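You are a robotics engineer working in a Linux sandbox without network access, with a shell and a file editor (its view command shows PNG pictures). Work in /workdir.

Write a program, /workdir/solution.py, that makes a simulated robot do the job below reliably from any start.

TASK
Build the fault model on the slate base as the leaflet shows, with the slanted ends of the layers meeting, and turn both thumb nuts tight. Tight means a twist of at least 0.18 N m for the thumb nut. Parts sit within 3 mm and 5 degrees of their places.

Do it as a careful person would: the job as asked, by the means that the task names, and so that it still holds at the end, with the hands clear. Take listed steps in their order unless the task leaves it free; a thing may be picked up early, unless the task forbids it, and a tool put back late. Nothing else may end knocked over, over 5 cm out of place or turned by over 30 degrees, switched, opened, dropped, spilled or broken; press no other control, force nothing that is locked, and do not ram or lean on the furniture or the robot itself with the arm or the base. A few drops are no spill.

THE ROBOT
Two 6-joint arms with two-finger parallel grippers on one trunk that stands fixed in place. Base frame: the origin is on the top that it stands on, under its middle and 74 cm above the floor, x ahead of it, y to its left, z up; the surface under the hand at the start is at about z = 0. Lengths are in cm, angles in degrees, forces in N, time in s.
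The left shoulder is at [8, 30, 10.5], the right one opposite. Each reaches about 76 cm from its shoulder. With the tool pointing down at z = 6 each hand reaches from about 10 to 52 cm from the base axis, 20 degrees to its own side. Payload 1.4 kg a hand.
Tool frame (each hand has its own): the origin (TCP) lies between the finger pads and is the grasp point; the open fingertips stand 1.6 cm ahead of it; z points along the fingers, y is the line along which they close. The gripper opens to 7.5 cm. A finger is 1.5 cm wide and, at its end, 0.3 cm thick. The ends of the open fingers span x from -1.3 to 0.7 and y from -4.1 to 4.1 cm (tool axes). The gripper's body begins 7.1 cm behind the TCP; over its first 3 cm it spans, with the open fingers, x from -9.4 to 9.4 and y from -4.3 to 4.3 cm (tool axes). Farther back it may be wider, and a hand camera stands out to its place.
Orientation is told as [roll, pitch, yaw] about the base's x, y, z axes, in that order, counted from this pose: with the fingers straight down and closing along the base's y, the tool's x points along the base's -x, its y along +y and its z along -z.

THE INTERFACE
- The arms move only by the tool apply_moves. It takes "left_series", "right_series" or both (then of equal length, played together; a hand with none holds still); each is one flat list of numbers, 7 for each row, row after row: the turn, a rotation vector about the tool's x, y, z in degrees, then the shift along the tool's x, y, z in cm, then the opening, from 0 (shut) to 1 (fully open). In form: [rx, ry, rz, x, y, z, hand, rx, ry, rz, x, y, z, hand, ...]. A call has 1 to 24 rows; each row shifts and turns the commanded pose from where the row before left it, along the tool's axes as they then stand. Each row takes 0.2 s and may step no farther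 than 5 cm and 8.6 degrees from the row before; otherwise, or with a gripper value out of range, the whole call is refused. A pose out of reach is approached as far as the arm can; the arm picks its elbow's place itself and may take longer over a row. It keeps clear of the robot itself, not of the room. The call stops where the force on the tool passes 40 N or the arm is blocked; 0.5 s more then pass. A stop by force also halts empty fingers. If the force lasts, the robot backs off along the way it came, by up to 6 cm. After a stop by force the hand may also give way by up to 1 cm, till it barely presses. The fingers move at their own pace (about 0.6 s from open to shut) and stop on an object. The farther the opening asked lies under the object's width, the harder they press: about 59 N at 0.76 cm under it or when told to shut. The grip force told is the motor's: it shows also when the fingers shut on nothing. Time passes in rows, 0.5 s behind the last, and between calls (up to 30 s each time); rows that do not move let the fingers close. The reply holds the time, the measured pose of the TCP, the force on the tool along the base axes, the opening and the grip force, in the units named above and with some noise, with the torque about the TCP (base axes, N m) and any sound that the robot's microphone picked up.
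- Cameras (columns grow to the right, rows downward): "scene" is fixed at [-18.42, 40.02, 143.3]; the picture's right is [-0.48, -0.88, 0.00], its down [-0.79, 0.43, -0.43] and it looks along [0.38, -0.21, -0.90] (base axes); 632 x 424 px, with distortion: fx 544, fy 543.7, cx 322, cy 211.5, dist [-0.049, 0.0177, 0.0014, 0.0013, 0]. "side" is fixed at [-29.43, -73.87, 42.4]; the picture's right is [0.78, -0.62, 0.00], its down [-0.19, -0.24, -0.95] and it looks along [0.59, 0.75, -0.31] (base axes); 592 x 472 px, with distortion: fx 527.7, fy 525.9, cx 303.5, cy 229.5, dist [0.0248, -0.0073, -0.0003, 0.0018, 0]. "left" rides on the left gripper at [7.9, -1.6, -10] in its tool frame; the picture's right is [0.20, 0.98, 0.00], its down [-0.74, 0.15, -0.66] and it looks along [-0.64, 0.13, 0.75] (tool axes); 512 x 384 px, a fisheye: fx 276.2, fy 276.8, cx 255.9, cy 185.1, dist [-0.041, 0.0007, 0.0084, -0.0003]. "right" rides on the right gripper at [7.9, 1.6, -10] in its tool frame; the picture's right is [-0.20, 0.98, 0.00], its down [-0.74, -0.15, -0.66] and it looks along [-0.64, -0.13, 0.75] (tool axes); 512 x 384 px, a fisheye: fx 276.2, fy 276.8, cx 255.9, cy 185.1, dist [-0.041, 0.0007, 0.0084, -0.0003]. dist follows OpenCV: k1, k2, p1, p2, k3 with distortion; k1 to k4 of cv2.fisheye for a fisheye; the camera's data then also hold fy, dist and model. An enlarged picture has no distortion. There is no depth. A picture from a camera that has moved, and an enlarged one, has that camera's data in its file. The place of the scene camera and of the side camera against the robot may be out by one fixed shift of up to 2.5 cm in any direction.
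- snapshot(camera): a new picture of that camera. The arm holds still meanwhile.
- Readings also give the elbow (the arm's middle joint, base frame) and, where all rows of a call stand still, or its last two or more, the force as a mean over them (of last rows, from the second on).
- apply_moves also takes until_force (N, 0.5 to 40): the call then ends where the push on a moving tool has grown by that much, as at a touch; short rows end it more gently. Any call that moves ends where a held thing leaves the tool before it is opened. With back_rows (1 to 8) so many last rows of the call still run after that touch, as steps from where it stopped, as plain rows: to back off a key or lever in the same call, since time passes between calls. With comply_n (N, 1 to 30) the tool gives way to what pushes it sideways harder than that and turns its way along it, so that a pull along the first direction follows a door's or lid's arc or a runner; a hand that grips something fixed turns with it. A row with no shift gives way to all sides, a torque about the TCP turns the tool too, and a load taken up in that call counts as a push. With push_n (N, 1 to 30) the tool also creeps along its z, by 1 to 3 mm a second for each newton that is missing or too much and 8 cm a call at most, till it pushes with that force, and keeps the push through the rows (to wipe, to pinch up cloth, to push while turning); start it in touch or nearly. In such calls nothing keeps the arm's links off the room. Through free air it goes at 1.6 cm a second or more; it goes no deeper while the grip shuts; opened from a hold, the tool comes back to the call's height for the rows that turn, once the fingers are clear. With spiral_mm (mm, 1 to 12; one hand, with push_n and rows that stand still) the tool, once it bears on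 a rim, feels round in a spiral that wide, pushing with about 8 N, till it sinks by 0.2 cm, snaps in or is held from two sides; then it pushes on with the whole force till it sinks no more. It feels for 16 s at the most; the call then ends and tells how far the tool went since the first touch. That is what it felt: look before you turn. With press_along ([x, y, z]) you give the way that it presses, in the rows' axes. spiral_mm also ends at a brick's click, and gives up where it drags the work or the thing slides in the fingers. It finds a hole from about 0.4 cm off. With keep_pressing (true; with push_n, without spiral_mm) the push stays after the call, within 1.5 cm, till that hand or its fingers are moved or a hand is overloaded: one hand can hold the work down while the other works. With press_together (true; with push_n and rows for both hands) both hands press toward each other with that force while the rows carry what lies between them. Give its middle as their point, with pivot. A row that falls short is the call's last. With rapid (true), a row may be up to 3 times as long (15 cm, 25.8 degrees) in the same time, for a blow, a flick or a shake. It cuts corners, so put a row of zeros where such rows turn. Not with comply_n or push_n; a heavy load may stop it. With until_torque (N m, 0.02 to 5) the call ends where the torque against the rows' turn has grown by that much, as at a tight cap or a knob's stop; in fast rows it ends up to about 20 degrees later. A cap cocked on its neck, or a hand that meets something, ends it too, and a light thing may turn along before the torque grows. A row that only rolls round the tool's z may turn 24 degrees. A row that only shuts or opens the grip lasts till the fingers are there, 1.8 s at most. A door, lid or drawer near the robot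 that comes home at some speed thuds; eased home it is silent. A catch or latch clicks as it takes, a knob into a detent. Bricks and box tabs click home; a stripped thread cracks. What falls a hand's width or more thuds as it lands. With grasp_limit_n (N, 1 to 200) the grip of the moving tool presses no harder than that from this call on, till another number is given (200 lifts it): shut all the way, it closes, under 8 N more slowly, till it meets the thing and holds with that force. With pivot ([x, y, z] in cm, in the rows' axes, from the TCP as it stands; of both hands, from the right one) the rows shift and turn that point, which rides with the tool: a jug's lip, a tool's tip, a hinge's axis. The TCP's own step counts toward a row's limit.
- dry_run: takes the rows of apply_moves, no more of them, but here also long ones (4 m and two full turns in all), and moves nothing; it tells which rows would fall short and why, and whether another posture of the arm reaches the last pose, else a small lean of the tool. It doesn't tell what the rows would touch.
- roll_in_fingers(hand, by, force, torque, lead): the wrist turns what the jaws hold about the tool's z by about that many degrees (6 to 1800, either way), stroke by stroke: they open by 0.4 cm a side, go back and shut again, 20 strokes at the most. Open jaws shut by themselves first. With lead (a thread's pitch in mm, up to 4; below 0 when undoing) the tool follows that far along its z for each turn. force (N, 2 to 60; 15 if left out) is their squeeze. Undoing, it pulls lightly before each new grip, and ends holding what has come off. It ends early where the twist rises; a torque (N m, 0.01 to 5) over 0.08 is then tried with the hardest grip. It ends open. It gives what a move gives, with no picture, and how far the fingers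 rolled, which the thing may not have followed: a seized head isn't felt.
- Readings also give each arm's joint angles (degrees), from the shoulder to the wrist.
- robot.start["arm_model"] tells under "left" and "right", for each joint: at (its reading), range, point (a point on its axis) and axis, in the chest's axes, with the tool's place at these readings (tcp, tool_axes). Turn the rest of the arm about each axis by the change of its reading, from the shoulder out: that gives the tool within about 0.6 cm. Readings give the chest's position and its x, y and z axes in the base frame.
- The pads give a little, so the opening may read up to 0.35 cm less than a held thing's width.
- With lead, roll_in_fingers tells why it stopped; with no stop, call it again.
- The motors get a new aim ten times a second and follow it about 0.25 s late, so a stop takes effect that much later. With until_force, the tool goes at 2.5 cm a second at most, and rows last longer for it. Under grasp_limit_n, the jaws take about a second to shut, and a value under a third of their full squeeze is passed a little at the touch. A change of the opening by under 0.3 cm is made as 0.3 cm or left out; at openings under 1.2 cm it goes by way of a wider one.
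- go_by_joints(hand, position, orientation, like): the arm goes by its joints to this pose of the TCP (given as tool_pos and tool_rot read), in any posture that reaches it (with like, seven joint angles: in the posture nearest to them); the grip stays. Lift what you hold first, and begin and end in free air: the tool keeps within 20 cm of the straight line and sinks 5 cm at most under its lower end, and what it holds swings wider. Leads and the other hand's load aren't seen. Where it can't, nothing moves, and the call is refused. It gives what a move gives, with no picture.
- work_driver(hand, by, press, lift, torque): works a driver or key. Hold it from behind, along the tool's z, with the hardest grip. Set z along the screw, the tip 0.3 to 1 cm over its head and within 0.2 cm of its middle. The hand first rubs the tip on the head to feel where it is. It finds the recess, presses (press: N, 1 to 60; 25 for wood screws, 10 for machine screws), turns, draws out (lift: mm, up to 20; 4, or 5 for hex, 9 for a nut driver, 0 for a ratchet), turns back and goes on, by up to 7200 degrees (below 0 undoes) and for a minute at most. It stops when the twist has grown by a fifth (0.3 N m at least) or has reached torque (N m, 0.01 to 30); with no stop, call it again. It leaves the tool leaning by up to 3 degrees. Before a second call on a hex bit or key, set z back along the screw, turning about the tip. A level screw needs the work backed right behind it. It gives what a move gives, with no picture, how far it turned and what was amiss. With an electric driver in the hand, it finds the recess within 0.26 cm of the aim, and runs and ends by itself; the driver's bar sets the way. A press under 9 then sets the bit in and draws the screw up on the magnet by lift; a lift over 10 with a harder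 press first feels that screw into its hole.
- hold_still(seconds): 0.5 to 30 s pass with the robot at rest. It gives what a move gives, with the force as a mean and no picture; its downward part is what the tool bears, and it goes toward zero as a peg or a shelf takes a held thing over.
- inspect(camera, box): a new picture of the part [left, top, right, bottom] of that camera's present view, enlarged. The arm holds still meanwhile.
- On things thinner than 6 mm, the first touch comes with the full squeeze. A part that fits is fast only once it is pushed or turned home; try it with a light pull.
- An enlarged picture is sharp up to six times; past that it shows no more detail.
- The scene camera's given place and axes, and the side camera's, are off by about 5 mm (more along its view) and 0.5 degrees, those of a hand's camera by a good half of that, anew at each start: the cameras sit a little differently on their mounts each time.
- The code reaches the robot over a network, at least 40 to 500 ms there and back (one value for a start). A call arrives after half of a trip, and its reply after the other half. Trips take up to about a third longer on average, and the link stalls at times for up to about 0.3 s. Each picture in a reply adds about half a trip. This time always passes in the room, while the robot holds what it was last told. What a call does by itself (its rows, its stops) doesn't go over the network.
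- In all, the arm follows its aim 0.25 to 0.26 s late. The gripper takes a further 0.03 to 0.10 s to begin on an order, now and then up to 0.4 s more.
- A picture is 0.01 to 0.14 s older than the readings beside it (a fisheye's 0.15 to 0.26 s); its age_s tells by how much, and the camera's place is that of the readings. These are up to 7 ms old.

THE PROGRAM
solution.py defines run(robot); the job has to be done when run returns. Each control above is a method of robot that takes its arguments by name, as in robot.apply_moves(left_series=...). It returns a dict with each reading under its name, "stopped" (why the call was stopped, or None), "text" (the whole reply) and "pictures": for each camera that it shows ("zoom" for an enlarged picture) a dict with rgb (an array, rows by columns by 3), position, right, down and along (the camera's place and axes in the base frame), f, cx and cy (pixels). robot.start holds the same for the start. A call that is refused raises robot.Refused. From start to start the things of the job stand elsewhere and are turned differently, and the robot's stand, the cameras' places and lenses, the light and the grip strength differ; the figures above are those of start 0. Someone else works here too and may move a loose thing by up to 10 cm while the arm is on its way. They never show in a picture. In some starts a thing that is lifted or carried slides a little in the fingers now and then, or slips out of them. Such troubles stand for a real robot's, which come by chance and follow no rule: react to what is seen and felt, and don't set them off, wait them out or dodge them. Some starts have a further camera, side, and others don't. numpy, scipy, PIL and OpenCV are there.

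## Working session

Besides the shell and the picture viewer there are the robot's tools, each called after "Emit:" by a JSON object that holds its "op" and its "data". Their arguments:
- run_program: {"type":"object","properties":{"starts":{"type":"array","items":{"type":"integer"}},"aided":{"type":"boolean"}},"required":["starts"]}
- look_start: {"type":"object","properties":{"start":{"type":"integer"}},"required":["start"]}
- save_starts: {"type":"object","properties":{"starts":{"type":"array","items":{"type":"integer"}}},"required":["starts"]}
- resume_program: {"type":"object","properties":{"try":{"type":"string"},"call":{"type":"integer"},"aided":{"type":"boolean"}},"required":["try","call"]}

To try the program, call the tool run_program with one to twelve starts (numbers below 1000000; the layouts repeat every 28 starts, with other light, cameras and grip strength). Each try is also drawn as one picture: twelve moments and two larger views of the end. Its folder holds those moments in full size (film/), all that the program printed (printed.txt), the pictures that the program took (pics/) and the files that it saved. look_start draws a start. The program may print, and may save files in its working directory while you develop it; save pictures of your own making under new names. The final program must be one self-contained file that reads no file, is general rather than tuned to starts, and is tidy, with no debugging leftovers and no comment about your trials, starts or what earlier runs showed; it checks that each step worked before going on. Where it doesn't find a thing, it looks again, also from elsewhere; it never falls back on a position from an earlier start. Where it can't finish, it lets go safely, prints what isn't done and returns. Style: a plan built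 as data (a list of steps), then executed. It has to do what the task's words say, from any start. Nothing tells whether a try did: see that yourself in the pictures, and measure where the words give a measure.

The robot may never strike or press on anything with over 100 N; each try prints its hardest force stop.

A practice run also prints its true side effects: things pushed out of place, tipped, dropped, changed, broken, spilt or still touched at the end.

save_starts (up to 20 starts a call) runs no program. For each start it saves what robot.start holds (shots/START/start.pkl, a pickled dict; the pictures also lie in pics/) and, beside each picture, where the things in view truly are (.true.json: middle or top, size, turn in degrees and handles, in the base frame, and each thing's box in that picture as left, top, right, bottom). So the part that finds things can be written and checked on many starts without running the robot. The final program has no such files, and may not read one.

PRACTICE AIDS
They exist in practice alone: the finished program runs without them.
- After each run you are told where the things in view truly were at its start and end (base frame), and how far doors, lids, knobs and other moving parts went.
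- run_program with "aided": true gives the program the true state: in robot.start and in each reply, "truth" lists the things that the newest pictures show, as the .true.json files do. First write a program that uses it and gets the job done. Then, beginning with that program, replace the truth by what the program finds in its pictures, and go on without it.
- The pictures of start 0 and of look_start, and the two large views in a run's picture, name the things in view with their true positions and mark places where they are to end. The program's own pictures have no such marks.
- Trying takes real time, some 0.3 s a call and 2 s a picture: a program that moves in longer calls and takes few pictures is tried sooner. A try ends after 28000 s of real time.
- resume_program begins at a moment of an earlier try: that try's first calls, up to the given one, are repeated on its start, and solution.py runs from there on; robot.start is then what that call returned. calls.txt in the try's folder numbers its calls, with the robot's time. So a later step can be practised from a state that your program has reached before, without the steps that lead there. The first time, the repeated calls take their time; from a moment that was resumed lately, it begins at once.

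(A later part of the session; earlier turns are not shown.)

```bash
cd /workdir && diff -ru src_024 src | head -900
```

```text
diff -ru src_024/c_shapes.py src/c_shapes.py
--- src_024/c_shapes.py	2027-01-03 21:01:44.739304750 +0000
+++ src/c_shapes.py	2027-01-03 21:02:56.179574362 +0000
@@ -146,7 +146,7 @@
 
     def carrying_grasps(self):
         return [grasp_pose(self.middle[0] + way * along, self.top / 5, lean, way)
-                for along in (0, 2, -2) for lean in (15, 0, 30, 45, -15, -30) for way in (1, -1)]
+                for along in (0, 2, -2, 3.5, -3.5) for lean in (15, 0, 30, 45, -10, -20, -30) for way in (1, -1)]
 
     def holes(self, eye):
         z = self.top if eye[2] > self.top else 0.0
diff -ru src_024/e_room.py src/e_room.py
--- src_024/e_room.py	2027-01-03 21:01:44.738952290 +0000
+++ src/e_room.py	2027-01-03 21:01:44.761989549 +0000
@@ -3,6 +3,10 @@
 FULL_OPENING = 7.5
 CAMERA = np.array([7.9, 1.6, -10.0])
 
+# Balls round an arm's foot and round the trunk, which the robot keeps its hands out of.
+PEDESTAL = np.array([(0, 0, 2, 6.8), (0, 0, 7, 6.8), (0, 0, 12, 7.8), (0, 6.5, 0, 5.8), (0, -6.5, 0, 5.8)])
+TRUNK = np.array([(0, 0, 3, 5.0), (0, 0, 11, 4.0), (-3, 0, 17, 4.0)])
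+
 
 class Balls:
     """A body made of balls, given as rows of x, y, z and radius."""
diff -ru src_024/f_calib.py src/f_calib.py
--- src_024/f_calib.py	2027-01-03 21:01:44.739330250 +0000
+++ src/f_calib.py	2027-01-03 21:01:44.761026069 +0000
@@ -20,6 +20,12 @@
         self.information[index, index], self.covariance[index, index] = 1 / variance, variance
         return index
 
+    def tie(self, index, J, miss, deviation):
+        """Know that a miss, which depends on some unknowns by J, is truly small."""
+        self.information[np.ix_(index, index)] += J.T @ J / deviation ** 2
+        self.pull[index] += J.T @ (J @ self.value[index] - miss) / deviation ** 2
+        self.solve()
+
     @staticmethod
     def predict(eye, spot):
         """A spot's pose in a camera's frame, and how it depends on which unknowns."""
@@ -114,13 +120,16 @@
 
     MASSES = np.array([1.3, 1.0, 0.45, 0.4, 0.7])
     GRIPPER_CENTRE = (-3.5, 0.0, -9.0)
-    GIVE = (-0.13, 0.03, 0.05, 0.45, 0.65, 1.0)
-    DEVIATION = np.r_[(0.7, 1.0, 1.5, 3.0, 3.0, 3.0), (0.06, 0.04, 0.05, 0.25, 0.35, 0.6),
-                      (0.7, 1.0, 0.3, 0.8, 0.8, 0.7), (0.25, 0.25, 0.25, 0.3, 0.3, 0.3)]
+    GUESS = np.r_[np.zeros(6), (-0.13, 0.04, 0.05, 0.4, 0.85, 1.0), (0, -0.6, 0, 0, 0, 0), np.zeros(6)]
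+    DEVIATION = np.r_[(0.6, 0.7, 1.0, 3.0, 3.0, 3.0), (0.05, 0.03, 0.04, 0.2, 0.3, 0.6),
+                      (0.5, 0.7, 0.3, 2.0, 2.0, 1.0), (0.25, 0.25, 0.25, 0.3, 0.3, 0.3)]
 
-    def __init__(self, estimate, kin):
+    def __init__(self, estimate, kin, q):
+        """In the starting posture q the tool may be turned by degrees, but is shifted by millimetres only."""
         self.estimate, self.kin = estimate, kin
-        self.index = estimate.add(np.r_[np.zeros(6), self.GIVE, np.zeros(12)], self.DEVIATION)
+        self.index = estimate.add(self.GUESS, self.DEVIATION)
+        T, J = HandEye(self, q, 0.0, kin.forward(q)).model()
+        estimate.tie(self.index[:18], (adjoint(shift(*-T[:3, 3])) @ J)[3:, :18], (T - kin.forward(q))[:3, 3], 0.4)
 
     def errors(self):
         return self.estimate.value[self.index].reshape(4, 6)
diff -ru src_024/g_arm.py src/g_arm.py
--- src_024/g_arm.py	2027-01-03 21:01:44.741105380 +0000
+++ src/g_arm.py	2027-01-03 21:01:58.647300921 +0000
@@ -1,6 +1,7 @@
 # ---------------------------------------------------------------- moving an arm
 
 SPARE = 1.5
+SHORT = "out of reach"
 
 
 class Trouble(Exception):
@@ -8,8 +9,12 @@
 
 
 def resample(path, step, swivel):
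-    """Poses along a path, step cm or swivel degrees apart, with a gentle start and end."""
-    lengths = np.cumsum([0] + [max(d / step, a / swivel, 1e-6) for d, a in map(gap, path, path[1:])])
+    """Poses along a path, step cm or swivel degrees apart, and closer at its start, bends and end."""
+    moves = np.array([offset(A, B) for A, B in zip(path, path[1:])]) / np.repeat((swivel, step), 3)
+    ways = moves / (np.linalg.norm(moves, axis=1, keepdims=True) + 1e-6)
+    bends = np.r_[0, np.linalg.norm(np.diff(ways, axis=0), axis=1), 0]
+    lengths = np.linalg.norm(moves.reshape(-1, 2, 3), axis=2).max(1) + 0.6 * (bends[1:] + bends[:-1])
+    lengths = np.cumsum(np.r_[0, lengths + 1e-6])
     paces = np.ones(max(1, math.ceil(lengths[-1])))
     if len(paces) > 2:
         paces = np.r_[0.5, paces[1:], 0.5]
@@ -24,15 +29,15 @@
         start = room.robot.start
         self.room, self.side = room, side
         self.kin = Kinematics(start["arm_model"][side], np.array(start["chest position"]))
-        self.model = ArmModel(room.estimate, self.kin)
         self.outward = 1.0 if side == "left" else -1.0
         self.command = tool_pose(start, side)
         self.q, self.play = self.kin.inverse(self.command), 0.0
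+        self.model = ArmModel(room.estimate, self.kin, self.q)
         self.aperture = FULL_OPENING
         self.trim = np.zeros(3)
         self.load = self.grasp = None
-        self.pedestal = np.array([(*self.kin.foot[:2], z, radius) for z, radius in ((2, 6.8), (7, 6.8), (12, 7.8))])
-        self.wary = 0.0
+        self.pedestal = PEDESTAL + (*self.kin.foot[:2], 0, 0)
+        self.refused = np.zeros((0, 6))
 
     @property
     def tool(self):
@@ -60,7 +65,10 @@
         return None if q is None else q - self.model.errors()[0]
 
     def margin(self, T):
-        return self.kin.margin(self.joints(T))
+        """Degrees to spare in the joints as they are read, and in the true elbow."""
+        read = self.kin.margin(self.joints(T))
+        true = self.kin.inverse(T) if read > 0 else None
+        return min(read, -1.0 if true is None else true[2] + 74)
 
     def eased(self, T, pivot=None, most=30.0, spare=SPARE):
         """T, leant outward about a pivot as little as the joints demand; None if that doesn't help."""
@@ -90,17 +98,19 @@
             return hand_balls(self.aperture)
         return np.vstack([hand_balls(self.opening), moved(inv(self.grasp), self.load.shape.balls)])
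 
-    def room_at(self, postures, cargo, obstacles, table=True):
-        """How far the arm keeps off everything in each of some postures."""
+    def room_at(self, postures, cargo, obstacles, table=True, wary=0.0):
+        """How far the arm keeps off everything in each of some postures; the robot counts as larger by wary."""
         frames = self.model.stand() @ self.kin.frames(np.array(postures) + self.model.errors()[0])
         links, hand = link_balls(self.kin, frames), moved(frames[:, 5] @ self.kin.home, cargo)
-        guarded = np.concatenate([links[:, 1:4] - (0, 0, 0, 0.7), moved(frames[:, 0], self.pedestal)], 1)
-        own = np.linalg.norm(hand[:, :, None, :3] - guarded[:, None, :, :3], axis=3) - hand[:, :, 3:] - guarded[:, None, :, 3]
+        upper = links[:, None, 1:4] - (0, 0, 0, 0.7)
+        own = np.linalg.norm(hand[:, :, None, :3] - upper[..., :3], axis=3) - hand[:, :, 3:] - upper[..., 3]
         balls = np.concatenate([links[:, 3:], hand], 1).reshape(-1, 4)
-        least = clearance(balls, obstacles)
+        guarded = np.vstack([self.pedestal, self.room.other(self).pedestal + (0, 0, 0, 1), TRUNK])
+        least = np.minimum(clearance(balls, obstacles), clearance(balls, [(Balls(guarded), self.model.stand())]) - wary)
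         if table:
             least = np.minimum(least, balls[:, 2] - balls[:, 3])
-        return np.minimum(least.reshape(len(frames), -1).min(1), own.min((1, 2)) - self.wary)
+        untried = self.span(np.array(postures)[:, None], self.refused).min(1, initial=99) - 3
+        return np.min([least.reshape(len(frames), -1).min(1), own.min((1, 2)) - wary, untried], 0)
 
     def leeways(self, poses, cargo, obstacles, table=True):
         return self.room_at([self.joints(T) for T in poses], cargo, obstacles, table)
@@ -124,33 +134,45 @@
         """About how far the hand goes between two postures."""
         return np.linalg.norm((b - a) * (0.7, 0.6, 0.6, 0.4, 0.35, 0.22), axis=-1)
 
-    def route(self, goal, margin):
-        """Postures on a free way to a pose; close to its ends the way may be as tight as they are."""
+    def route(self, goal, margin, wary):
+        """Postures on a free way to a pose, low if a thing is carried; near its ends it may be as tight as they are."""
         cargo, obstacles = self.cargo(), self.room.obstacles(self)
         ends = [self.joints(self.tool), self.joints(goal)]
         if self.kin.margin(ends[1]) < 0:
             raise Trouble("the %s arm can't reach a pose" % self.side)
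         ends[0] = self.q if ends[0] is None else ends[0]
-        tight, ends = self.room_at(ends, cargo, obstacles) - 0.15, np.array(ends)
-        for wide, slope, effort in ((margin + 1, 0.3, 150), (margin, 0.15, 400), (margin / 2, 0.05, 1500)):
+        tight, ends = self.room_at(ends, cargo, obstacles, True, wary) - 0.15, np.array(ends)
+        height = max(self.tool[2, 3], goal[2, 3], 8.0) + (0 if self.load else 15)
+        for wide, slope, rise, effort in ((margin + 1, 0.3, 3, 100), (margin, 0.15, 5, 200), (margin, 0.1, 14, 400),
+                                          (margin / 2, 0.05, 99, 1500)):
             def blocked(a, b):
                 """None for a free move, else the postures up to where it is free."""
                 postures = np.linspace(a, b, 2 + int(self.span(a, b) / 1.2))
                 need = np.minimum((tight + slope * self.span(postures[:, None], ends)).min(1), wide)
-                clear = np.r_[self.room_at(postures, cargo, obstacles) >= need, False]
-                return postures[:np.argmin(clear)] if not clear[:-1].all() else None
+                clear = self.room_at(postures, cargo, obstacles, True, wary) >= need
+                clear &= self.poses(postures)[:, 2, 3] < height + rise
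+                return None if clear.all() else postures[:np.argmin(clear)]
 
             way = self.explore(ends, blocked, effort)
             if way:
                 return self.shorten(way, blocked)
         raise Trouble("the %s arm has no free way" % self.side)
 
+    def posture_near(self, ends, rng):
+        """A posture by chance near the straight way between two; often one with the hand only shifted."""
+        q = ends[0] + rng.choice([0, 1, rng.uniform()]) * (ends[1] - ends[0])
+        spread = rng.choice([8, 16, 30])
+        near = self.joints(self.eased(shift(*rng.normal(0, spread / 3, 3)) @ self.poses(q))) if rng.uniform() < 0.6 else None
+        if near is None:
+            near = q + rng.normal(0, spread, 6) * (1, 1, 1, 1, 0.6, 1.3)
+        low, high = self.kin.limits[:, 0] + 2 * SPARE, self.kin.limits[:, 1] - 2 * SPARE
+        low[[2, 4]], high[4] = (-55, -50), 50
+        return np.clip(near, low, high)
+
     def explore(self, ends, blocked, effort):
         """Grow a tree of free moves from either end till the two meet."""
         rng = np.random.default_rng(0)
         trees = [[[end]] for end in ends]
-        low, high = self.kin.limits[:, 0] + SPARE, self.kin.limits[:, 1] - SPARE
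-        low[[2, 4]], high[4] = (SPARE - 62, -50), 50
 
         def grow(tree, aim):
             way = tree[int(np.argmin(self.span(np.array([way[-1] for way in tree]), aim)))]
@@ -159,32 +181,26 @@
                 tree.append(way + [aim if part is None else part[-2]])
             return part is None
 
-        aim = ends[0]
+        if grow(trees[0], ends[1]):
+            return trees[0][-1]
         for k in range(effort):
             mine, other = trees[k % 2], trees[1 - k % 2]
             count = len(mine)
-            grow(mine, aim)
+            grow(mine, self.posture_near(ends, rng))
             if len(mine) > count and grow(other, mine[-1][-1]):
                 return trees[0][-1] + trees[1][-1][-2::-1]
-            t = rng.choice([0, 1, rng.uniform()])
-            aim = ends[0] + t * (ends[1] - ends[0]) + rng.normal(0, 1, 6) * (1, 1, 1, 1, 0.6, 1.3) * rng.choice([8, 16, 30])
-            aim = np.clip(aim, low, high)
         return None
 
-    def shorten(self, way, blocked):
-        """Leave out corners, and draw the others toward the straight way."""
-        for share in (1.0, 0.5, 0.5, 0.3, 1.0):
-            k = 1
-            while k < len(way) - 1:
-                a, corner, b = way[k - 1:k + 2]
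-                if blocked(a, b) is None:
-                    del way[k]
-                    continue
-                t = self.span(a, corner) / (self.span(a, corner) + self.span(corner, b) + 1e-9)
-                drawn = corner + share * (a + t * (b - a) - corner)
-                if share < 1 and blocked(a, drawn) is None and blocked(drawn, b) is None:
-                    way[k] = drawn
-                k += 1
+    @staticmethod
+    def shorten(way, blocked):
+        """Cut corners again and again, and leave out those that aren't needed."""
+        for share in (0.5, 0.25) * 4:
+            cut = way[:1]
+            for corner, after in zip(way[1:], way[2:]):
+                pair = [corner + share * (end - corner) for end in (cut[-1], after)]
+                if blocked(cut[-1], after) is not None:
+                    cut += pair if blocked(*pair) is None else [corner]
+            way = cut + way[-1:]
         return way
 
     # Moving
@@ -211,14 +227,13 @@
         for k in range(0, len(rows), 24):
             series, commands, swings = zip(*rows[k:k + 24])
             self.room.reading = reply = self.room.robot.apply_moves(**{self.side + "_series": sum(series, [])}, **options)
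-            short = "out of reach" in reply["text"]
-            stopped = reply["stopped"] or (short and "out of reach") or None
+            stopped = reply["stopped"] or (SHORT if SHORT in reply["text"] else None)
             self.command = tool_pose(reply, self.side) if stopped else commands[-1]
             for arm in self.room.arms:
                 arm.update(swings if arm is self and not stopped else ())
             note_move(self, reply, stopped)  # dev
             if "meet the robot" in reply["text"]:
-                self.wary += 0.7
+                self.refused = np.vstack([self.refused, self.q])
             if stopped:
                 self.trim = np.zeros(3)
                 return stopped
@@ -230,10 +245,17 @@
             raise Trouble("the %s arm was stopped: %s" % (self.side, stopped))
 
     def travel(self, goal, margin=2.0):
+        """Go to a pose by a free way; where the robot won't follow that, by one that keeps farther off it."""
         self.trim = np.zeros(3)
-        way = self.route(goal, margin)
-        legs = [self.poses(np.linspace(a, b, 2 + int(self.span(a, b) / 1.5))) for a, b in zip(way, way[1:])]
-        self.follow([T for leg in legs for T in resample(leg, 3.5 if self.load else 4.5, 7.5)])
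+        for wary in (0.0, 2.5, 5.0):
+            way = self.route(goal, margin, wary)
+            postures = np.vstack([np.linspace(a, b, 2 + int(self.span(a, b) / 1.5)) for a, b in zip(way, way[1:])])
+            path = resample(self.poses(postures), 3.2 if self.load else 4.2, 7.5)
< truncated lines 278-368 >
...024/j_skills.py	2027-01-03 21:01:44.741077960 +0000
+++ src/j_skills.py	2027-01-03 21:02:56.175680982 +0000
@@ -4,12 +4,19 @@
 IN_FINGERS = leeway(1.5, 3, 1.5, 0.4, 0.2, 0.3)
 
 
-def can_take(room, arm, thing, T, grasp, spare=2.0):
-    """The jaws' aperture with which an arm can take a thing at pose T, or put it there; else None."""
+def lifted(arm, low):
+    """The pose from which a hand goes down to a low one; None if it is out of reach."""
+    poses = (arm.eased(shift(z=LIFT) @ low, most=12, spare=spare) for spare in (SPARE + 4, SPARE))
+    return next((T for T in poses if T is not None), None)
+
+
+def can_take(room, arm, thing, T, grasp, spare):
+    """The jaws' aperture with which an arm can take a thing at pose T, or put it there; else None.
+
+    It needs spare degrees in the joints, and a fifth of that in cm all round.
+    """
     low = T @ grasp
-    if arm.margin(low) < SPARE + spare:
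-        return None
-    high = arm.eased(shift(z=LIFT) @ low, most=12)
+    high = lifted(arm, low) if arm.margin(low) >= SPARE + spare else None
     if high is None:
         return None
     obstacles = room.fixtures + room.bodies([thing])
@@ -25,13 +32,20 @@
     arm.aperture = aperture
     arm.travel(above)
     view = room.snapshot(arm)
-    room.refind(view, thing)
+    if not room.refind(view, thing):
+        Survey(room, view).run()
+        raise Trouble("the %s is not as it seemed" % thing.name)
     room.learn_from(view, [thing])
 
 
 def pick(room, arm, thing, grasp, aperture):
-    approach(room, arm, thing, arm.eased(shift(z=LIFT) @ thing.T @ grasp), aperture)
-    low = thing.T @ grasp
+    """Take a thing and lift it; False if a close look shows that this grasp won't do."""
+    approach(room, arm, thing, lifted(arm, thing.T @ grasp), aperture)
+    aperture, low = can_take(room, arm, thing, thing.T, grasp, -0.7), thing.T @ grasp
+    if not aperture:
+        return False
+    arm.aperture = min(arm.aperture, aperture)
+    arm.line(lifted(arm, low))
     arm.line(shift(z=0.5) @ low)
     arm.settle(shift(z=0.5) @ low, 0.2, 0.25)
     arm.line(low)
@@ -41,115 +55,123 @@
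         raise Trouble("the fingers missed the %s" % thing.name)
     arm.load, arm.grasp, thing.spot = thing, inv(thing.T) @ arm.tool, None
     arm.grasp = grasp @ shift(*(inv(grasp) @ arm.grasp)[:3, 3] * (1, 0, 1))
-    arm.line(arm.eased(shift(z=LIFT) @ low))
+    arm.line(lifted(arm, low))
     if not room.see_load(room.snapshot(arm), IN_FINGERS):
         raise Trouble("the %s lies badly in the fingers" % thing.name)
     note_grasp(arm, grasp)  # dev
+    return True
+
+
+def space_round(room, thing, T):
+    return clearance(moved(T, thing.shape.balls), room.fixtures + room.bodies([thing])).min()
 
 
 def put_down(room, arm, T, aperture):
     thing, low = arm.load, T @ arm.grasp
-    arm.travel(arm.eased(shift(z=LIFT) @ low))
+    arm.travel(lifted(arm, low))
+    glance(room, arm)
+    if space_round(room, thing, T) < 0.4 or not can_take(room, arm, thing, T, arm.grasp, -1.0):
+        raise Trouble("the place for the %s is no longer free" % thing.name)
     arm.line(shift(z=0.5) @ low)
     arm.settle(shift(z=0.5) @ low, 0.3, 0.2)
     arm.line(shift(z=-0.1) @ low)
+    if arm.tool[2, 3] > low[2, 3] + 0.5:
+        raise Trouble("something lies under the %s" % thing.name)
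     arm.set_jaws(aperture)
     arm.load, thing.spot = None, Spot(room.estimate, T, 0.4, 2.0)
-    arm.line(arm.eased(shift(z=LIFT) @ low))
+    arm.line(lifted(arm, low))
 
 
-def holds(room, thing, grasps, T):
+def holds(room, thing, grasps, T, spare, arms=None):
     """The ways (arm, grasp, aperture) to hold a thing at pose T, in the order of the grasps."""
-    for grasp in grasps:
-        for arm in room.arms:
-            aperture = can_take(room, arm, thing, T, grasp)
-            if aperture:
-                yield arm, grasp, aperture
+    for grasp, arm in itertools.product(grasps, arms or room.arms):
+        aperture = can_take(room, arm, thing, T, grasp, spare)
+        if aperture:
+            yield arm, grasp, aperture
 
 
-def resting_places(room, thing, now):
-    """Poses on the table for a thing, those on its way to the base first, each with a test whether it is free."""
+def resting_places(room, thing, now, ways, spare):
+    """Free poses on the table for a thing, those on its way to the base first, each with a way to put it there."""
     start, goal = apply(now, thing.shape.middle), room.base.centre
-    grid = np.array([(x, y, 0) for x in np.arange(12, 50, 3.0) for y in np.arange(-51, 52, 3.0)])
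+    grid = dots(np.arange(12, 50, 3.0), np.arange(-60, 61, 3.0), 0)
     grid = grid[room.table.height(grid) < -4]
-    others = room.fixtures + room.bodies([thing])
-    space = clearance(np.c_[grid + UP, np.zeros(len(grid))], others)
+    space = clearance(np.c_[grid + UP, np.zeros(len(grid))], room.fixtures + room.bodies([thing]))
     cost = np.linalg.norm(grid - start, axis=1) + np.linalg.norm(grid - goal, axis=1) - 5 * np.minimum(space, 8)
     for k in np.argsort(cost):
         for swivel in (0, 25, -25, 50, -50, 75, -75, 100, -100, 130, -130, 160, -160) if space[k] > 4 else ():
             T = flat(*grid[k, :2], yaw_of(now) + swivel) @ shift(-thing.shape.middle[0])
-            yield T, lambda: clearance(moved(T, thing.shape.balls), others).min() > 1.5
+            near = [way for way in ways if way[0].margin(T @ way[1]) > SPARE + spare]
+            if near and space_round(room, thing, T) > 1.5:
+                yield T, (way for arm, grasp, _ in near for way in holds(room, thing, [grasp], T, spare, [arm]))
 
 
 def set_down(room, arm):
     """Put whatever a hand holds on a free place on the table."""
-    for T, free in resting_places(room, arm.load, arm.tool @ inv(arm.grasp)):
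-        aperture = arm.margin(T @ arm.grasp) > SPARE + 4 and free() and can_take(room, arm, arm.load, T, arm.grasp, 4.0)
-        if aperture:
-            return put_down(room, arm, T, aperture)
+    for spare in (6.0, 2.0):
+        for T, ways in resting_places(room, arm.load, arm.tool @ inv(arm.grasp), [(arm, arm.grasp, None)], spare):
+            for _, _, aperture in ways:
+                return put_down(room, arm, T, aperture)
     raise Trouble("there is no place to put the %s down" % arm.load.name)
 
 
-def bring(room, thing, arm, grasps):
-    """Put a thing down where an arm can take it with one of some grasps, or at least nearer to that."""
-    ways = list(itertools.islice(holds(room, thing, thing.shape.carrying_grasps(), thing.T), 12))
-    if not ways:
-        return shove(room, thing)
-
-    def final(T):
-        return any(can_take(room, arm, thing, T, grasp, 5.0) for grasp in grasps[:3])
-
-    def halfway(T):
-        return abs(T[1, 3]) < 12 and T[0, 3] < 35 and any(way[0] is arm for way in holds(room, thing, thing.shape.carrying_grasps()[:4], T))
-
-    for suits in (final, halfway):
-        for T, free in resting_places(room, thing, thing.T):
-            near = [way for way in ways if way[0].margin(T @ way[1]) > SPARE + 4]
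-            if near and free() and suits(T):
-                for carrier, grasp, _ in near:
-                    aperture = can_take(room, carrier, thing, T, grasp, 4.0)
-                    if aperture:
-                        log("  bring", thing.name, carrier.side, suits.__name__, thing.centre, round(yaw_of(thing.T)), "->", T[:2, 3], round(yaw_of(T)))  # dev
-                        pick(room, carrier, thing, grasp, can_take(room, carrier, thing, thing.T, grasp))
-                        return put_down(room, carrier, T, aperture)
-    raise Trouble("there is no place to put the %s down" % thing.name)
+def bring(room, thing, arm, grasps, spare):
+    """Put a thing down where an arm can take it with one of some grasps, or nearer to that; whether a hand could."""
+    carrying = thing.shape.carrying_grasps()
+    ways = list(itertools.islice(holds(room, thing, carrying, thing.T, spare), 12))
+
+    def final(T, room_to_spare):
+        return any(holds(room, thing, grasps[:3], T, room_to_spare, [arm]))
+
+    def halfway(T, room_to_spare):
+        return abs(T[1, 3]) < 15 and T[0, 3] < 35 and any(holds(room, thing, carrying[:4], T, room_to_spare, [arm]))
+
+    for suits, there in ((final, 8.0), (final, 5.0), (halfway, 5.0), (halfway, 3.0)) if ways else ():
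+        for T, carriers in resting_places(room, thing, thing.T, ways, there - 1):
+            for carrier, grasp, aperture in carriers if suits(T, there) else ():
+                log("  bring", thing.name, carrier.side, suits.__name__, spare, there, thing.centre, round(yaw_of(thing.T)), "->", T[:2, 3], round(yaw_of(T)))  # dev
+                if pick(room, carrier, thing, grasp, can_take(room, carrier, thing, thing.T, grasp, spare)):
+                    put_down(room, carrier, T, aperture)
+                return True
+    return False
 
 
 def shove(room, thing):
-    """Slide a thing that no hand can take, with the sides of the fingers, to where one can."""
+    """Slide a thing with the sides of the fingers to where a hand can take it; whether there was a way to."""
     others, shape = room.fixtures + room.bodies([thing]), thing.shape
     for distance, heading in itertools.product((6, 4, 9), (90, -90, 0, 180)):
         frame = thing.T @ shift(shape.middle[0]) @ turn(z=heading)
         slide = shift(*frame[:3, 0] * distance)
-        passed = np.vstack([moved(blend(thing.T, slide @ thing.T, t), shape.balls) for t in (0.5, 1)])
-        if clearance(passed, others).min() < 0.3 or not any(holds(room, thing, shape.carrying_grasps(), slide @ thing.T)):
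+        if (min(space_round(room, thing, blend(thing.T, slide @ thing.T, t)) for t in (0.5, 1)) < 0.3
+                or not any(holds(room, thing, shape.carrying_grasps(), slide @ thing.T, 3.0))):
             continue
-        aperture = 5.0 if heading % 180 else 2.0
+        aperture = 5.0 if heading % 180 and shape.has_ends else shape.width / 2.5
         for arm, lean, way in itertools.product(room.arms, (0, 20, 35, 45, -20), (1, -1)):
-            for behind in np.arange(3, 12, 0.5):
+            for behind in np.arange(2, 12, 0.5):
                 start = frame @ grasp_pose(-behind, 0.35, lean, way)
                 if clearance(moved(start, hand_balls(aperture)), [(shape.solid, thing.T)]).min() > 0.8:
                     break
-            stop = shift(*frame[:3, 0] * 0.8) @ slide @ start
-            path = [arm.eased(shift(z=LIFT) @ start, most=12), start, stop, arm.eased(shift(z=LIFT) @ slide @ start, most=12)]
-            if (all(T is not None and arm.margin(T) >= SPARE for T in path)
+            path = [lifted(arm, start), start, shift(*frame[:3, 0] * 0.8) @ slide @ start, lifted(arm, slide @ start)]
+            if (all(T is not None and arm.margin(T) >= SPARE + 2 for T in path)
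                     and arm.leeways(path, hand_balls(aperture), others, False).min() > 0.5):
                 log("  shove", thing.name, arm.side, distance, heading, lean, way, behind)  # dev
                 approach(room, arm, thing, path[0], aperture)
                 correction = thing.T @ shift(shape.middle[0]) @ turn(z=heading) @ inv(frame)
                 for T in path[1:]:
-                    arm.line(correction @ T, 1.5)
+                    arm.line(arm.eased(correction @ T), 1.5)
                 thing.spot = Spot(room.estimate, slide @ thing.T, 1.0, 6.0)
-                return
-    raise Trouble("the %s is out of reach" % thing.name)
+                return True
+    return False
 
 
 def fetch(room, thing, arm, grasps):
-    """Get a thing into a hand with one of some grasps, putting it down in between where that is needed."""
-    for _ in range(5):
-        for grasp in grasps:
-            aperture = can_take(room, arm, thing, thing.T, grasp)
-            if aperture:
-                return pick(room, arm, thing, grasp, aperture)
-        bring(room, thing, arm, grasps)
+    """Get a thing into a hand with one of some grasps, moving it first where that is needed."""
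+    for _ in range(6):
+        for spare in (4.0, 2.0, 0.0):
+            way = next(holds(room, thing, grasps, thing.T, spare, [arm]), None)
+            if way and pick(room, arm, thing, *way[1:]):
+                return
+            if way or bring(room, thing, arm, grasps, spare) or (spare == 2.0 and shove(room, thing)):
+                break
+        else:
+            raise Trouble("the %s is out of reach" % thing.name)
     raise Trouble("the %s can't be taken the right way" % thing.name)
diff -ru src_024/k_layers.py src/k_layers.py
--- src_024/k_layers.py	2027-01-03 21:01:44.741055380 +0000
+++ src/k_layers.py	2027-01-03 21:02:56.190463861 +0000
@@ -137,6 +137,7 @@
 
 
 def build_layer(room, layer):
+    glance(room)
     find(room, room.base, layer)
     arm, grasps = builder(room, layer)
     if not layer.base:
diff -ru src_024/l_nuts.py src/l_nuts.py
--- src_024/l_nuts.py	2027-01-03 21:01:44.741922820 +0000
+++ src/l_nuts.py	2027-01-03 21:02:56.193953731 +0000
@@ -1,6 +1,7 @@
 # ---------------------------------------------------------------- the thumb nuts
 
 NUT_OPEN = 4.2
+NUT_HOVER = 2.5
 NUT_STARTS = INNER_TOP - 0.4
 PITCH = 0.1
 TWIST_AIM, TWIST_ENOUGH = 0.38, 0.27
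@@ -39,7 +40,7 @@
 
 
 def see_nut_in_hand(room, arm):
-    view = room.close_up(arm, (arm.tool @ inv(arm.grasp))[:3, 3], 3.6)
+    view = room.close_up(arm, (arm.tool @ inv(arm.grasp))[:3, 3] - 0.7 * UP, 3.8)
     if not room.see_load(view, IN_FINGERS):
         raise Trouble("the nut lies badly in the fingers")
     arm.grasp = turn(z=-yaw_of(arm.grasp)) @ arm.grasp
@@ -60,12 +61,12 @@
             T = swing.at(INNER_TOP - depth, heading)
             return arm.eased(T @ arm.grasp, T[:3, 3])
 
-        arm.travel(at(INNER_TOP - HOVER), 1.0)
+        arm.travel(at(-NUT_HOVER), 1.0)
         aim_at_rods(room, arm)
         view, stud = see_nut_in_hand(room, arm), Stud(side)
         fit = room.fit(view, room.base, room.base.spot, leeway(0, 0, 0, 0.15, 0.15, 0), stud)
-        if fit.count < 8 or fit.score < stud.clear:
-            raise Trouble("the rod's end is not where it was")
+        if fit.count < 16 or fit.score < stud.clear:
+            continue
         swing.rod = view.on_plane(view.pixels(apply(fit.T, stud.middle)), INNER_TOP)[0]
         log("   rod", swing.rod, apply(fit.world, stud.middle), apply(room.base.T, stud.middle), "swing", swing.first, swing.last)  # dev
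         come_over(arm, at)
@@ -75,7 +76,7 @@
             log("   nut at", height)  # dev
             if height < INNER_TOP - 0.2:
                 break
-        arm.line(at(INNER_TOP - HOVER), 1.0)
+        arm.line(at(-NUT_HOVER), 1.0)
     else:
         raise Trouble("the nut doesn't go onto its rod")
     arm.trim = np.zeros(3)
@@ -152,6 +153,7 @@
 
 
 def fasten(room, side):
+    glance(room)
     find(room, room.base)
     if not nut_on(room, side):
         set_nut_on(room, side)
```

```bash
cd /workdir/src && cat a_geom.py b_cam.py c_shapes.py
```

```text
import cmath
import copy
import itertools
import math

import numpy as np
import cv2
from scipy import ndimage
from scipy.spatial import ConvexHull
from scipy.spatial.distance import cdist
from scipy.spatial.transform import Rotation

# ---------------------------------------------------------------- geometry
# A pose is a 4 x 4 matrix, in cm.

DOWN = np.diag([-1.0, 1.0, -1.0])
UP = np.array([0.0, 0.0, 1.0])


def pose(R=None, p=(0, 0, 0)):
    T = np.eye(4)
    if R is not None:
        T[:3, :3] = R
    T[:3, 3] = p
    return T


def shift(x=0.0, y=0.0, z=0.0):
    return pose(None, (x, y, z))


def rot(vector):
    """Rotation matrix of a rotation vector in degrees."""
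    return cv2.Rodrigues(np.radians(np.asarray(vector, float)))[0]


def rotvec(R):
    return Rotation.from_matrix(R[:3, :3]).as_rotvec(degrees=True)


def turn(x=0.0, y=0.0, z=0.0):
    return pose(rot((x, y, z)))


def inv(T):
    R = T[:3, :3].T
    return pose(R, -R @ T[:3, 3])


def apply(T, points):
    return np.asarray(points, float) @ T[:3, :3].T + T[:3, 3]


def flat(x, y, yaw, z=0.0):
    return pose(rot((0, 0, yaw)), (x, y, z))


def yaw_of(T):
    return np.degrees(np.arctan2(T[1, 0], T[0, 0]))


def tilt_of(T):
    return np.degrees(np.arccos(np.clip(T[2, 2], -1, 1)))


def wrap(angle):
    return (angle + 180.0) % 360.0 - 180.0


def gap(A, B):
    """Distance and angle between two poses."""
    cos = (np.trace(A[:3, :3].T @ B[:3, :3]) - 1) / 2
    return np.linalg.norm(A[:3, 3] - B[:3, 3]), np.degrees(np.arccos(np.clip(cos, -1, 1)))


def blend(A, B, t):
    R = A[:3, :3] @ rot(t * rotvec(A[:3, :3].T @ B[:3, :3]))
    return pose(R, (1 - t) * A[:3, 3] + t * B[:3, 3])


def tool_pose(reading, side):
    R = Rotation.from_euler("xyz", reading[side + "_tool_rot"], degrees=True).as_matrix()
    return pose(R @ DOWN, reading[side + "_tool_pos"])


class Kinematics:
    """One arm: a turning foot, three parallel hinges, a side hinge and a roll.

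    Joint values count from the posture with the upper arm upright and the tool down.
    """

    USED = [0, 1, 3, 4, 5, 6]
    ZERO = np.array([0.0, 0.0, 90.0, 90.0, 90.0, 0.0])
    AXES = np.array([[0, 0, 1], [0, 1, 0], [0, 1, 0], [0, 1, 0], [1, 0, 0], [0, 0, 1]], float)

    def __init__(self, model, chest):
        at = np.array(model["at"])[self.USED]
        T, points, signs = np.eye(4), [], []
        for k, i in enumerate(self.USED):
            point, axis = np.array(model["point"][i]) + chest, np.array(model["axis"][i])
            points.append(apply(T, point))
            signs.append(np.sign(T[:3, :3] @ axis @ self.AXES[k]))
            R = rot(axis * (self.ZERO[k] - at[k]))
            T = T @ pose(R, point - R @ point)
        self.signs = np.array(signs)
        self.limits = np.sort((np.array(model["range"])[self.USED] - self.ZERO[:, None]) * self.signs[:, None])
        self.points = np.array(points)
        self.points[:, 1] = points[0][1]
        self.points[4] = self.points[5] = (points[5][0], points[0][1], points[4][2])
        self.foot = self.points[0]
        self.home = pose(DOWN, apply(T, np.array(model["tcp"]) + chest))
        self.home[1, 3] = self.foot[1]
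        self.wrist = apply(inv(self.home), self.points[4])

    def joints(self, reading):
        return (np.array(reading)[self.USED] - self.ZERO) * self.signs

    def frames(self, q):
        """How each link is moved from the zero posture; q may hold many postures."""
        angle = np.radians(q)[..., None, None]
        K = np.cross(np.eye(3), self.AXES[:, None])
        R = np.eye(3) + np.sin(angle) * K + (1 - np.cos(angle)) * (K @ K)
        T = np.tile(np.eye(4), R.shape[:-2] + (1, 1))
        T[..., :3, :3], T[..., :3, 3] = R, self.points - (R @ self.points[:, :, None])[..., 0]
        for i in range(1, 6):
            T[..., i, :, :] = T[..., i - 1, :, :] @ T[..., i, :, :]
        return T

    def forward(self, q):
        return self.frames(q)[..., 5, :, :] @ self.home

    def inverse(self, T):
        """Joint values for a tool pose, or None where the arm is too short."""
        P = self.points
        W = T[:3, :3] @ self.wrist + T[:3, 3]
        dx, dy = W[0] - P[0, 0], W[1] - P[0, 1]
        swing = math.atan2(dy, dx)
        c, s = math.cos(swing), math.sin(swing)
        M = np.array([[c, s, 0], [-s, c, 0], [0, 0, 1]]) @ T[:3, :3] @ DOWN
        side = math.asin(max(-1.0, min(1.0, -M[1, 2])))
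        pitch, roll = math.atan2(M[0, 2], M[2, 2]), math.atan2(M[1, 0], M[1, 1])
        upper, fore, hand = (complex(d[2], d[0]) for d in np.diff(P[1:5], axis=0))
        reach = complex(W[2] - P[1, 2], math.hypot(dx, dy) - P[1, 0] + P[0, 0]) - hand * cmath.exp(1j * pitch)
        cos = (abs(reach) ** 2 - abs(upper) ** 2 - abs(fore) ** 2) / (2 * abs(upper) * abs(fore))
        if abs(cos) >= 1:
            return None
        elbow = math.acos(cos) - cmath.phase(fore / upper)
        shoulder = cmath.phase(reach / (upper + fore * cmath.exp(1j * elbow)))
        return np.degrees([swing, shoulder, elbow, pitch - shoulder - elbow, side, roll])

    def margin(self, q):
        """Degrees that the tightest joint has to spare; a nearly stretched elbow counts as tight."""
        if q is None:
            return -90.0
        return min((q - self.limits[:, 0]).min(), (self.limits[:, 1] - q).min(), q[2] + 62.0)
# ---------------------------------------------------------------- cameras


class View:
    """A picture with its lens; T is the camera's pose (x right, y down, z along)."""

    def __init__(self, picture):
        self.rgb = np.ascontiguousarray(picture["rgb"])
        self.levels = self.rgb.astype(np.float32)
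        self.height, self.width = self.rgb.shape[:2]
        u, _, v = np.linalg.svd(np.array([picture["right"], picture["down"], picture["along"]], float).T)
        self.T = pose(u @ v, picture["position"])
        self.f = np.array([picture["f"], picture.get("fy", picture["f"])], float)
        self.centre = np.array([picture["cx"], picture["cy"]], float)
        self.model = picture.get("model")
        self.dist = np.array(picture["dist"], float) if self.model else None
        self.blur = 1.0 if self.model else 1.3

    def pixels(self, local):
        """Pixels of points that are given in the camera's own frame."""
        local = np.asarray(local, float)
        xy, z = local[..., :2], local[..., 2:]
        if self.model == "fisheye":
            r = np.maximum(np.linalg.norm(xy, axis=-1, keepdims=True), 1e-9)
            a = np.arctan2(r, z)
            k, a2 = self.dist, a * a
            xy = xy / r * a * (1 + a2 * (k[0] + a2 * (k[1] + a2 * (k[2] + a2 * k[3]))))
        else:
            xy = xy / np.maximum(z, 1e-3)
            if self.model:
                k1, k2, p1, p2, k3 = self.dist
                x, y = xy[..., 0], xy[..., 1]
                r2 = x * x + y * y
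                gain = 1 + r2 * (k1 + r2 * (k2 + r2 * k3))
                xy = np.stack([x * gain + 2 * p1 * x * y + p2 * (r2 + 2 * x * x),
                               y * gain + p1 * (r2 + 2 * y * y) + 2 * p2 * x * y], -1)
        return xy * self.f + self.centre

    def project(self, points):
        return self.pixels(apply(inv(self.T), points))

    def rays(self, pixels):
        """Unit directions, in the camera's own frame, of pixels."""
        pixels = np.asarray(pixels, float).reshape(-1, 2)
        xy = (pixels - self.centre) / self.f
        if self.model == "fisheye":
            r = np.maximum(np.linalg.norm(xy, axis=1, keepdims=True), 1e-9)
            a, k = r.copy(), self.dist
            for _ in range(8):
                a2 = a * a
                a = r / (1 + a2 * (k[0] + a2 * (k[1] + a2 * (k[2] + a2 * k[3]))))
            return np.hstack([xy / r * np.sin(a), np.cos(a)])
        if self.model:
            xy = cv2.undistortPoints(xy[:, None], np.eye(3), self.dist)[:, 0]
        out = np.hstack([xy, np.ones((len(xy), 1))])
        return out / np.linalg.norm(out, axis=1, keepdims=True)

    def on_plane(self, pixels, z=0.0):
        rays = self.rays(pixels) @ self.T[:3, :3].T
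        return self.T[:3, 3] + rays * ((z - self.T[2, 3]) / rays[:, 2:])
# ---------------------------------------------------------------- the kit
# The base's frame lies on the table under its middle, x along the rods, the label toward -y.
# A layer's frame lies on its underside at the inner hole, x toward its square end.

SLATE_TOP = 2.2
SLATE_OUTLINE = ((13.46, 5.945, 0.2), (13.435, 5.915, 2.15))
INNER_ROD, OUTER_ROD = 5.2, 9.0
INNER_TOP, OUTER_TOP = 13.4, 12.6
ROD_RADIUS = 0.29
WIDTH = 4.6
SQUARE_END = 5.3
HOLE_RADIUS = 0.375
SLANT = math.tan(math.radians(25))
FAULT_GAP = 0.08
THICKNESS = {"pink": 2.4, "red": 1.6, "black": 1.3, "blue": 1.6, "cream": 2.0, "yellow": 2.4, "green": 1.3}
STACKS = {-1: ("pink", "red", "black", "blue", "cream", "green"),
          1: ("red", "black", "blue", "cream", "yellow", "green")}
MODEL_TOP = SLATE_TOP + sum(THICKNESS[colour] for colour in STACKS[1])
NUT_RADIUS, NUT_FACE, NUT_HOLE, NUT_BOSS, NUT_HEIGHT = 1.3, 1.18, 0.325, 0.52, 1.45
FINGER_REACH, FINGER_HALF = 1.6, 0.65


def grasp_pose(along, lift, lean, way=1):
    """The tool's pose in a thing's frame, with the fingertips at along and lift.

    The camera is on the side of way * x, and the hand leans toward it.
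    """
    return (shift(along, 0, lift + FINGER_HALF * abs(math.sin(math.radians(lean)))) @ turn(z=90 + 90 * way)
            @ pose(DOWN) @ turn(y=-lean) @ shift(z=-FINGER_REACH))


class Solid:
    """The convex hull of some points."""

    def __init__(self, corners):
        self.corners = np.array(corners, float)
        self.planes = np.unique(np.round(ConvexHull(self.corners).equations, 5) + 0.0, axis=0)

    def height(self, points):
        """How far points lie outside the nearest face; below zero inside."""
        return (points @ self.planes[:, :3].T + self.planes[:, 3]).max(-1)

    def hides(self, eye, points, grow=0.0):
        start = self.planes[:, :3] @ eye + self.planes[:, 3] - grow
        slope = (points - eye) @ self.planes[:, :3].T
        slope = np.where(np.abs(slope) < 1e-9, 1e-9, slope)
        t = -start / slope
        enter = np.where(slope < 0, t, 0).max(1)
        return enter < np.where(slope > 0, t, 1).min(1)

    def edges(self):
        on = np.abs(self.corners @ self.planes[:, :3].T + self.planes[:, 3]) < 1e-3
        pairs = itertools.combinations(range(len(self.corners)), 2)
        return [(self.corners[i], self.corners[j], self.planes[on[i] & on[j]])
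                for i, j in pairs if (on[i] & on[j]).sum() == 2]


def box(x, y, z):
    return Solid(list(itertools.product(x, y, z)))


def line_marks(a, b, step, weight=1.0):
    """Rows of point, direction and weight along a straight edge."""
    a, b = np.asarray(a, float), np.asarray(b, float)
    length = np.linalg.norm(b - a)
    n = max(1, int(length / step))
    t = (np.arange(n)[:, None] + 0.75) / (n + 0.5)
    return np.hstack([a + t * (b - a), np.tile(np.r_[(b - a) / length, weight], (n, 1))])


def arc_marks(centre, radius, n, weight=1.0, middle=0.0, span=2 * np.pi):
    a = middle + span * ((np.arange(n) + 0.5) / n - 0.5)
    c, s, o = np.cos(a), np.sin(a), np.zeros(n)
    return np.c_[centre[0] + radius * c, centre[1] + radius * s, centre[2] + o, -s, c, o, o + weight]


def flank_marks(eye, x, lower, upper, step, weight=1.0):
    """Both outlines of an upright cone or cylinder; lower and upper are (radius, height)."""
    toward = math.atan2(eye[1], eye[0] - x)
    half = math.acos(min(0.9, lower[0] / max(math.hypot(eye[1], eye[0] - x), 1e-6)))
    return [line_marks(*[(x + r * math.cos(a), r * math.sin(a), z) for r, z in (lower, upper)], step, weight)
            for a in (toward - half, toward + half)]


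def dots(xs, ys, z):
    return np.array([(x, y, z) for x in xs for y in ys], float)


def border(x0, x1, y, z):
    """Points round a level rectangle."""
    return np.vstack([dots(np.linspace(x0 + 1, x1 - 1, 6), (-y, y), z), dots((x0, x1), np.linspace(1 - y, y - 1, 4), z)])


class Shape:
    """How a thing is searched for.

    By colour: it has tints, and points inside and around its face; it needs a share of bare table around it and
    a share of itself in sight; pitch, headings and ways_round are the poses to try.
    By its edges: marks gives points on them; clear is the share of them that a good fit finds; those at an x
    below telling tell it from its likes.
    """

    bare, in_sight, pitch, headings, ways_round = 0.35, 0.8, 0.8, range(-90, 90, 10), (0,)
    clear, telling, has_ends = 0.55, math.inf, True


class Block(Shape):
    """A flat-faced thing."""

    def __init__(self, solid):
        self.solid, self.solids = solid, [solid]
        self.edges = solid.edges()
        points = np.vstack([solid.corners] + [line_marks(a, b, 1.5)[:, :3] for a, b, _ in self.edges])
        self.balls = np.c_[points, np.zeros(len(points))]

    def outline(self, eye, step):
        marks = []
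        for a, b, planes in self.edges:
            facing = (planes[:, :3] @ eye + planes[:, 3]) / np.linalg.norm(eye - (a + b) / 2)
            if facing.max() > 0.04:
                marks.append(line_marks(a, b, step, 0.6 if facing.min() > 0.04 else 1.0))
        return marks


class Layer(Block):
    """One stratum; side is -1 for the leaflet's left block and 1 for its right one."""

    clear, ways_round = 0.7, (0, 180)
    width, apertures = WIDTH, (7.2, 6.0)

    def __init__(self, side, level):
        self.side, self.level, self.colour = side, level, STACKS[side][level]
        self.name = "%s %s layer" % ("left" if side < 0 else "right", self.colour)
        self.top = THICKNESS[self.colour]
        self.floor = SLATE_TOP + sum(THICKNESS[colour] for colour in STACKS[side][:level])
        middle = (SLATE_TOP + MODEL_TOP) / 2
        ends = [FAULT_GAP - INNER_ROD + side * SLANT * (middle - self.floor - z) for z in (0, self.top)]
        profile = [(ends[0], 0), (ends[1], self.top), (SQUARE_END, self.top), (SQUARE_END, 0)]
        super().__init__(Solid([(x, y, z) for x, z in profile for y in (-WIDTH / 2, WIDTH / 2)]))
        self.ends = ends  # dev
        self.tints, self.telling = (self.colour,), max(ends) + 0.01
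        self.inside = dots(np.linspace(max(ends) + 0.5, SQUARE_END - 0.5, 6), (-1.7, -0.9, 0.9, 1.7), self.top)
        self.around = border(min(ends) - 1, SQUARE_END + 1, WIDTH / 2 + 1, self.top / 2)
        self.middle = np.array([(min(ends) + SQUARE_END) / 2, 0, self.top / 2])
        self.seat = flat(side * INNER_ROD, 0, 0 if side > 0 else 180, self.floor)

    def carrying_grasps(self):
        return [grasp_pose(self.middle[0] + way * along, self.top / 5, lean, way)
                for along in (0, 2, -2, 3.5, -3.5) for lean in (15, 0, 30, 45, -10, -20, -30) for way in (1, -1)]

    def holes(self, eye):
        z = self.top if eye[2] > self.top else 0.0
        return [arc_marks((x, 0, z), HOLE_RADIUS, 12, 1.5) for x in (0, OUTER_ROD - INNER_ROD)]

    def marks(self, eye, step):
        return np.vstack(self.outline(eye, step) + self.holes(eye))


class Base(Block):
    """The slate with its four rods."""

    name, tints = "slate base", ("black",)
    in_sight, pitch = 0.6, 1.5
    haunt = box((22, 90), (-36, 36), (0, INNER_TOP + 0.2))
    inside = np.vstack([border(-12.3, 12.3, 4.8, SLATE_TOP), border(-11.3, 11.3, 3.6, SLATE_TOP)])
    around = border(-14.8, 14.8, 7.3, SLATE_TOP / 2)
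    middle = np.array([0, 0, SLATE_TOP / 2])

    def __init__(self):
        super().__init__(Solid([(u * x, v * y, z) for x, y, z in SLATE_OUTLINE for u in (-1, 1) for v in (-1, 1)]))
        self.solids += [box((side * x - 0.3, side * x + 0.3), (-0.3, 0.3), (0, top)) for side in (-1, 1)
                        for x, top in ((INNER_ROD, INNER_TOP), (OUTER_ROD, OUTER_TOP))]

    def rods(self, eye, step):
        marks = []
        for x, top, cone, tip in ((INNER_ROD, INNER_TOP, 0.1, 0.2), (OUTER_ROD, OUTER_TOP, 0.45, 0.13)):
            for side in (-1, 1):
                marks += flank_marks(eye, side * x, (ROD_RADIUS, SLATE_TOP), (ROD_RADIUS, top - cone), step, 0.5)
                away = math.atan2(-eye[1], side * x - eye[0])
                marks.append(arc_marks((side * x, 0, top - 0.05), tip, 3, 1.0, away, 2.4))
                marks.append(arc_marks((side * x, 0, SLATE_TOP), ROD_RADIUS, 3, 0.7, away + np.pi, 2.4))
        return marks

    def marks(self, eye, step):
        return np.vstack(self.outline(eye, step) + self.rods(eye, step))


class Stud(Shape):
    """The threaded end of an inner rod, in the base's frame."""

    has_ends = False

    def __init__(self, side):
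        self.middle = np.array([side * INNER_ROD, 0, INNER_TOP])

    def marks(self, eye, step):
        x = self.middle[0]
        flanks = flank_marks(eye, x, (ROD_RADIUS, MODEL_TOP + 0.15), (ROD_RADIUS, INNER_TOP - 0.1), step / 1.5)
        return np.vstack(flanks + [arc_marks(self.middle, 0.2, 16)])


class Nut(Shape):
    """A knurled disc on a boss; its frame lies under the boss."""

    name, tints = "thumb nut", ("amber", "yellow", "cream")
    bare, in_sight, pitch, headings, has_ends = 0.7, 0.9, 0.5, (0,), False
    inside, around = (arc_marks((0, 0, z), radius, 10)[:, :3] for radius, z in ((0.8, NUT_HEIGHT), (2.2, 0.7)))
    top, clear, width, apertures = NUT_HEIGHT, 0.6, 2 * NUT_RADIUS, (5.0, 4.0)
    middle = np.array([0, 0, (NUT_BOSS + NUT_HEIGHT) / 2])

    def __init__(self):
        rims = np.vstack([arc_marks((0, 0, z), NUT_RADIUS, 12)[:, :3] for z in (0, NUT_HEIGHT)])
        self.solid = Solid(rims)
        self.solids = [self.solid]
        self.balls = np.c_[rims, np.zeros(len(rims))]

    def carrying_grasps(self):
        return [turn(z=heading) @ grasp_pose(-0.1, 0.3, lean) for lean in (20, 0, 40, -20) for heading in range(0, 360, 30)]

    def marks(self, eye, step):
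        toward, n = math.atan2(eye[1], eye[0]), int(np.clip(8 / step, 16, 60))
        face, hole = (0, 0, NUT_HEIGHT), arc_marks((0, 0, NUT_HEIGHT), NUT_HOLE, n // 2, 1.0)
        if step < 0.25:
            return np.vstack([arc_marks(face, NUT_FACE, n), hole, arc_marks((0, 0, NUT_BOSS), NUT_RADIUS - 0.06, n // 4, 0.3, toward, 2.4)])
        rim = (0, 0, NUT_HEIGHT - 0.07)
        marks = [hole, arc_marks(rim, NUT_RADIUS - 0.05, n // 2, 1.0, toward + np.pi, np.pi)]
        if np.hypot(*eye[:2]) > 0.15 * eye[2]:
            marks += flank_marks(eye, 0, (NUT_RADIUS, NUT_BOSS), (NUT_RADIUS, NUT_HEIGHT - 0.1), step)
        return np.vstack(marks + [arc_marks((0, 0, NUT_BOSS), NUT_RADIUS - 0.05, n // 2, 0.8, toward, 2.8)])


class Leaflet(Shape):
    """A board that leans back from its front edge, at -y."""

    name, tints = "leaflet", ("cream",)
    bare, in_sight, pitch, headings = 0.01, 0.45, 1.5, range(-120, -59, 4)
    haunt = box((58, 90), (-55, 55), (0, 27))
    FACE = np.array([(-21, -9.65, 0), (21, -9.65, 0), (21, 4.5, 26.5), (-21, 4.5, 26.5)])
    middle = FACE.mean(0)

    def __init__(self):
        self.solid = Solid(np.vstack([self.FACE, [(-21, 9.65, 0), (21, 9.65, 0)]]))
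        self.solids = [self.solid]
        rim = self.marks(None, 4.0)[:, :3] - self.middle
        self.inside, self.around = self.middle + 0.94 * rim, self.middle + 1.09 * rim

    def marks(self, eye, step):
        return np.vstack([line_marks(a, b, step) for a, b in zip(self.FACE, np.roll(self.FACE, 1, 0))])
```

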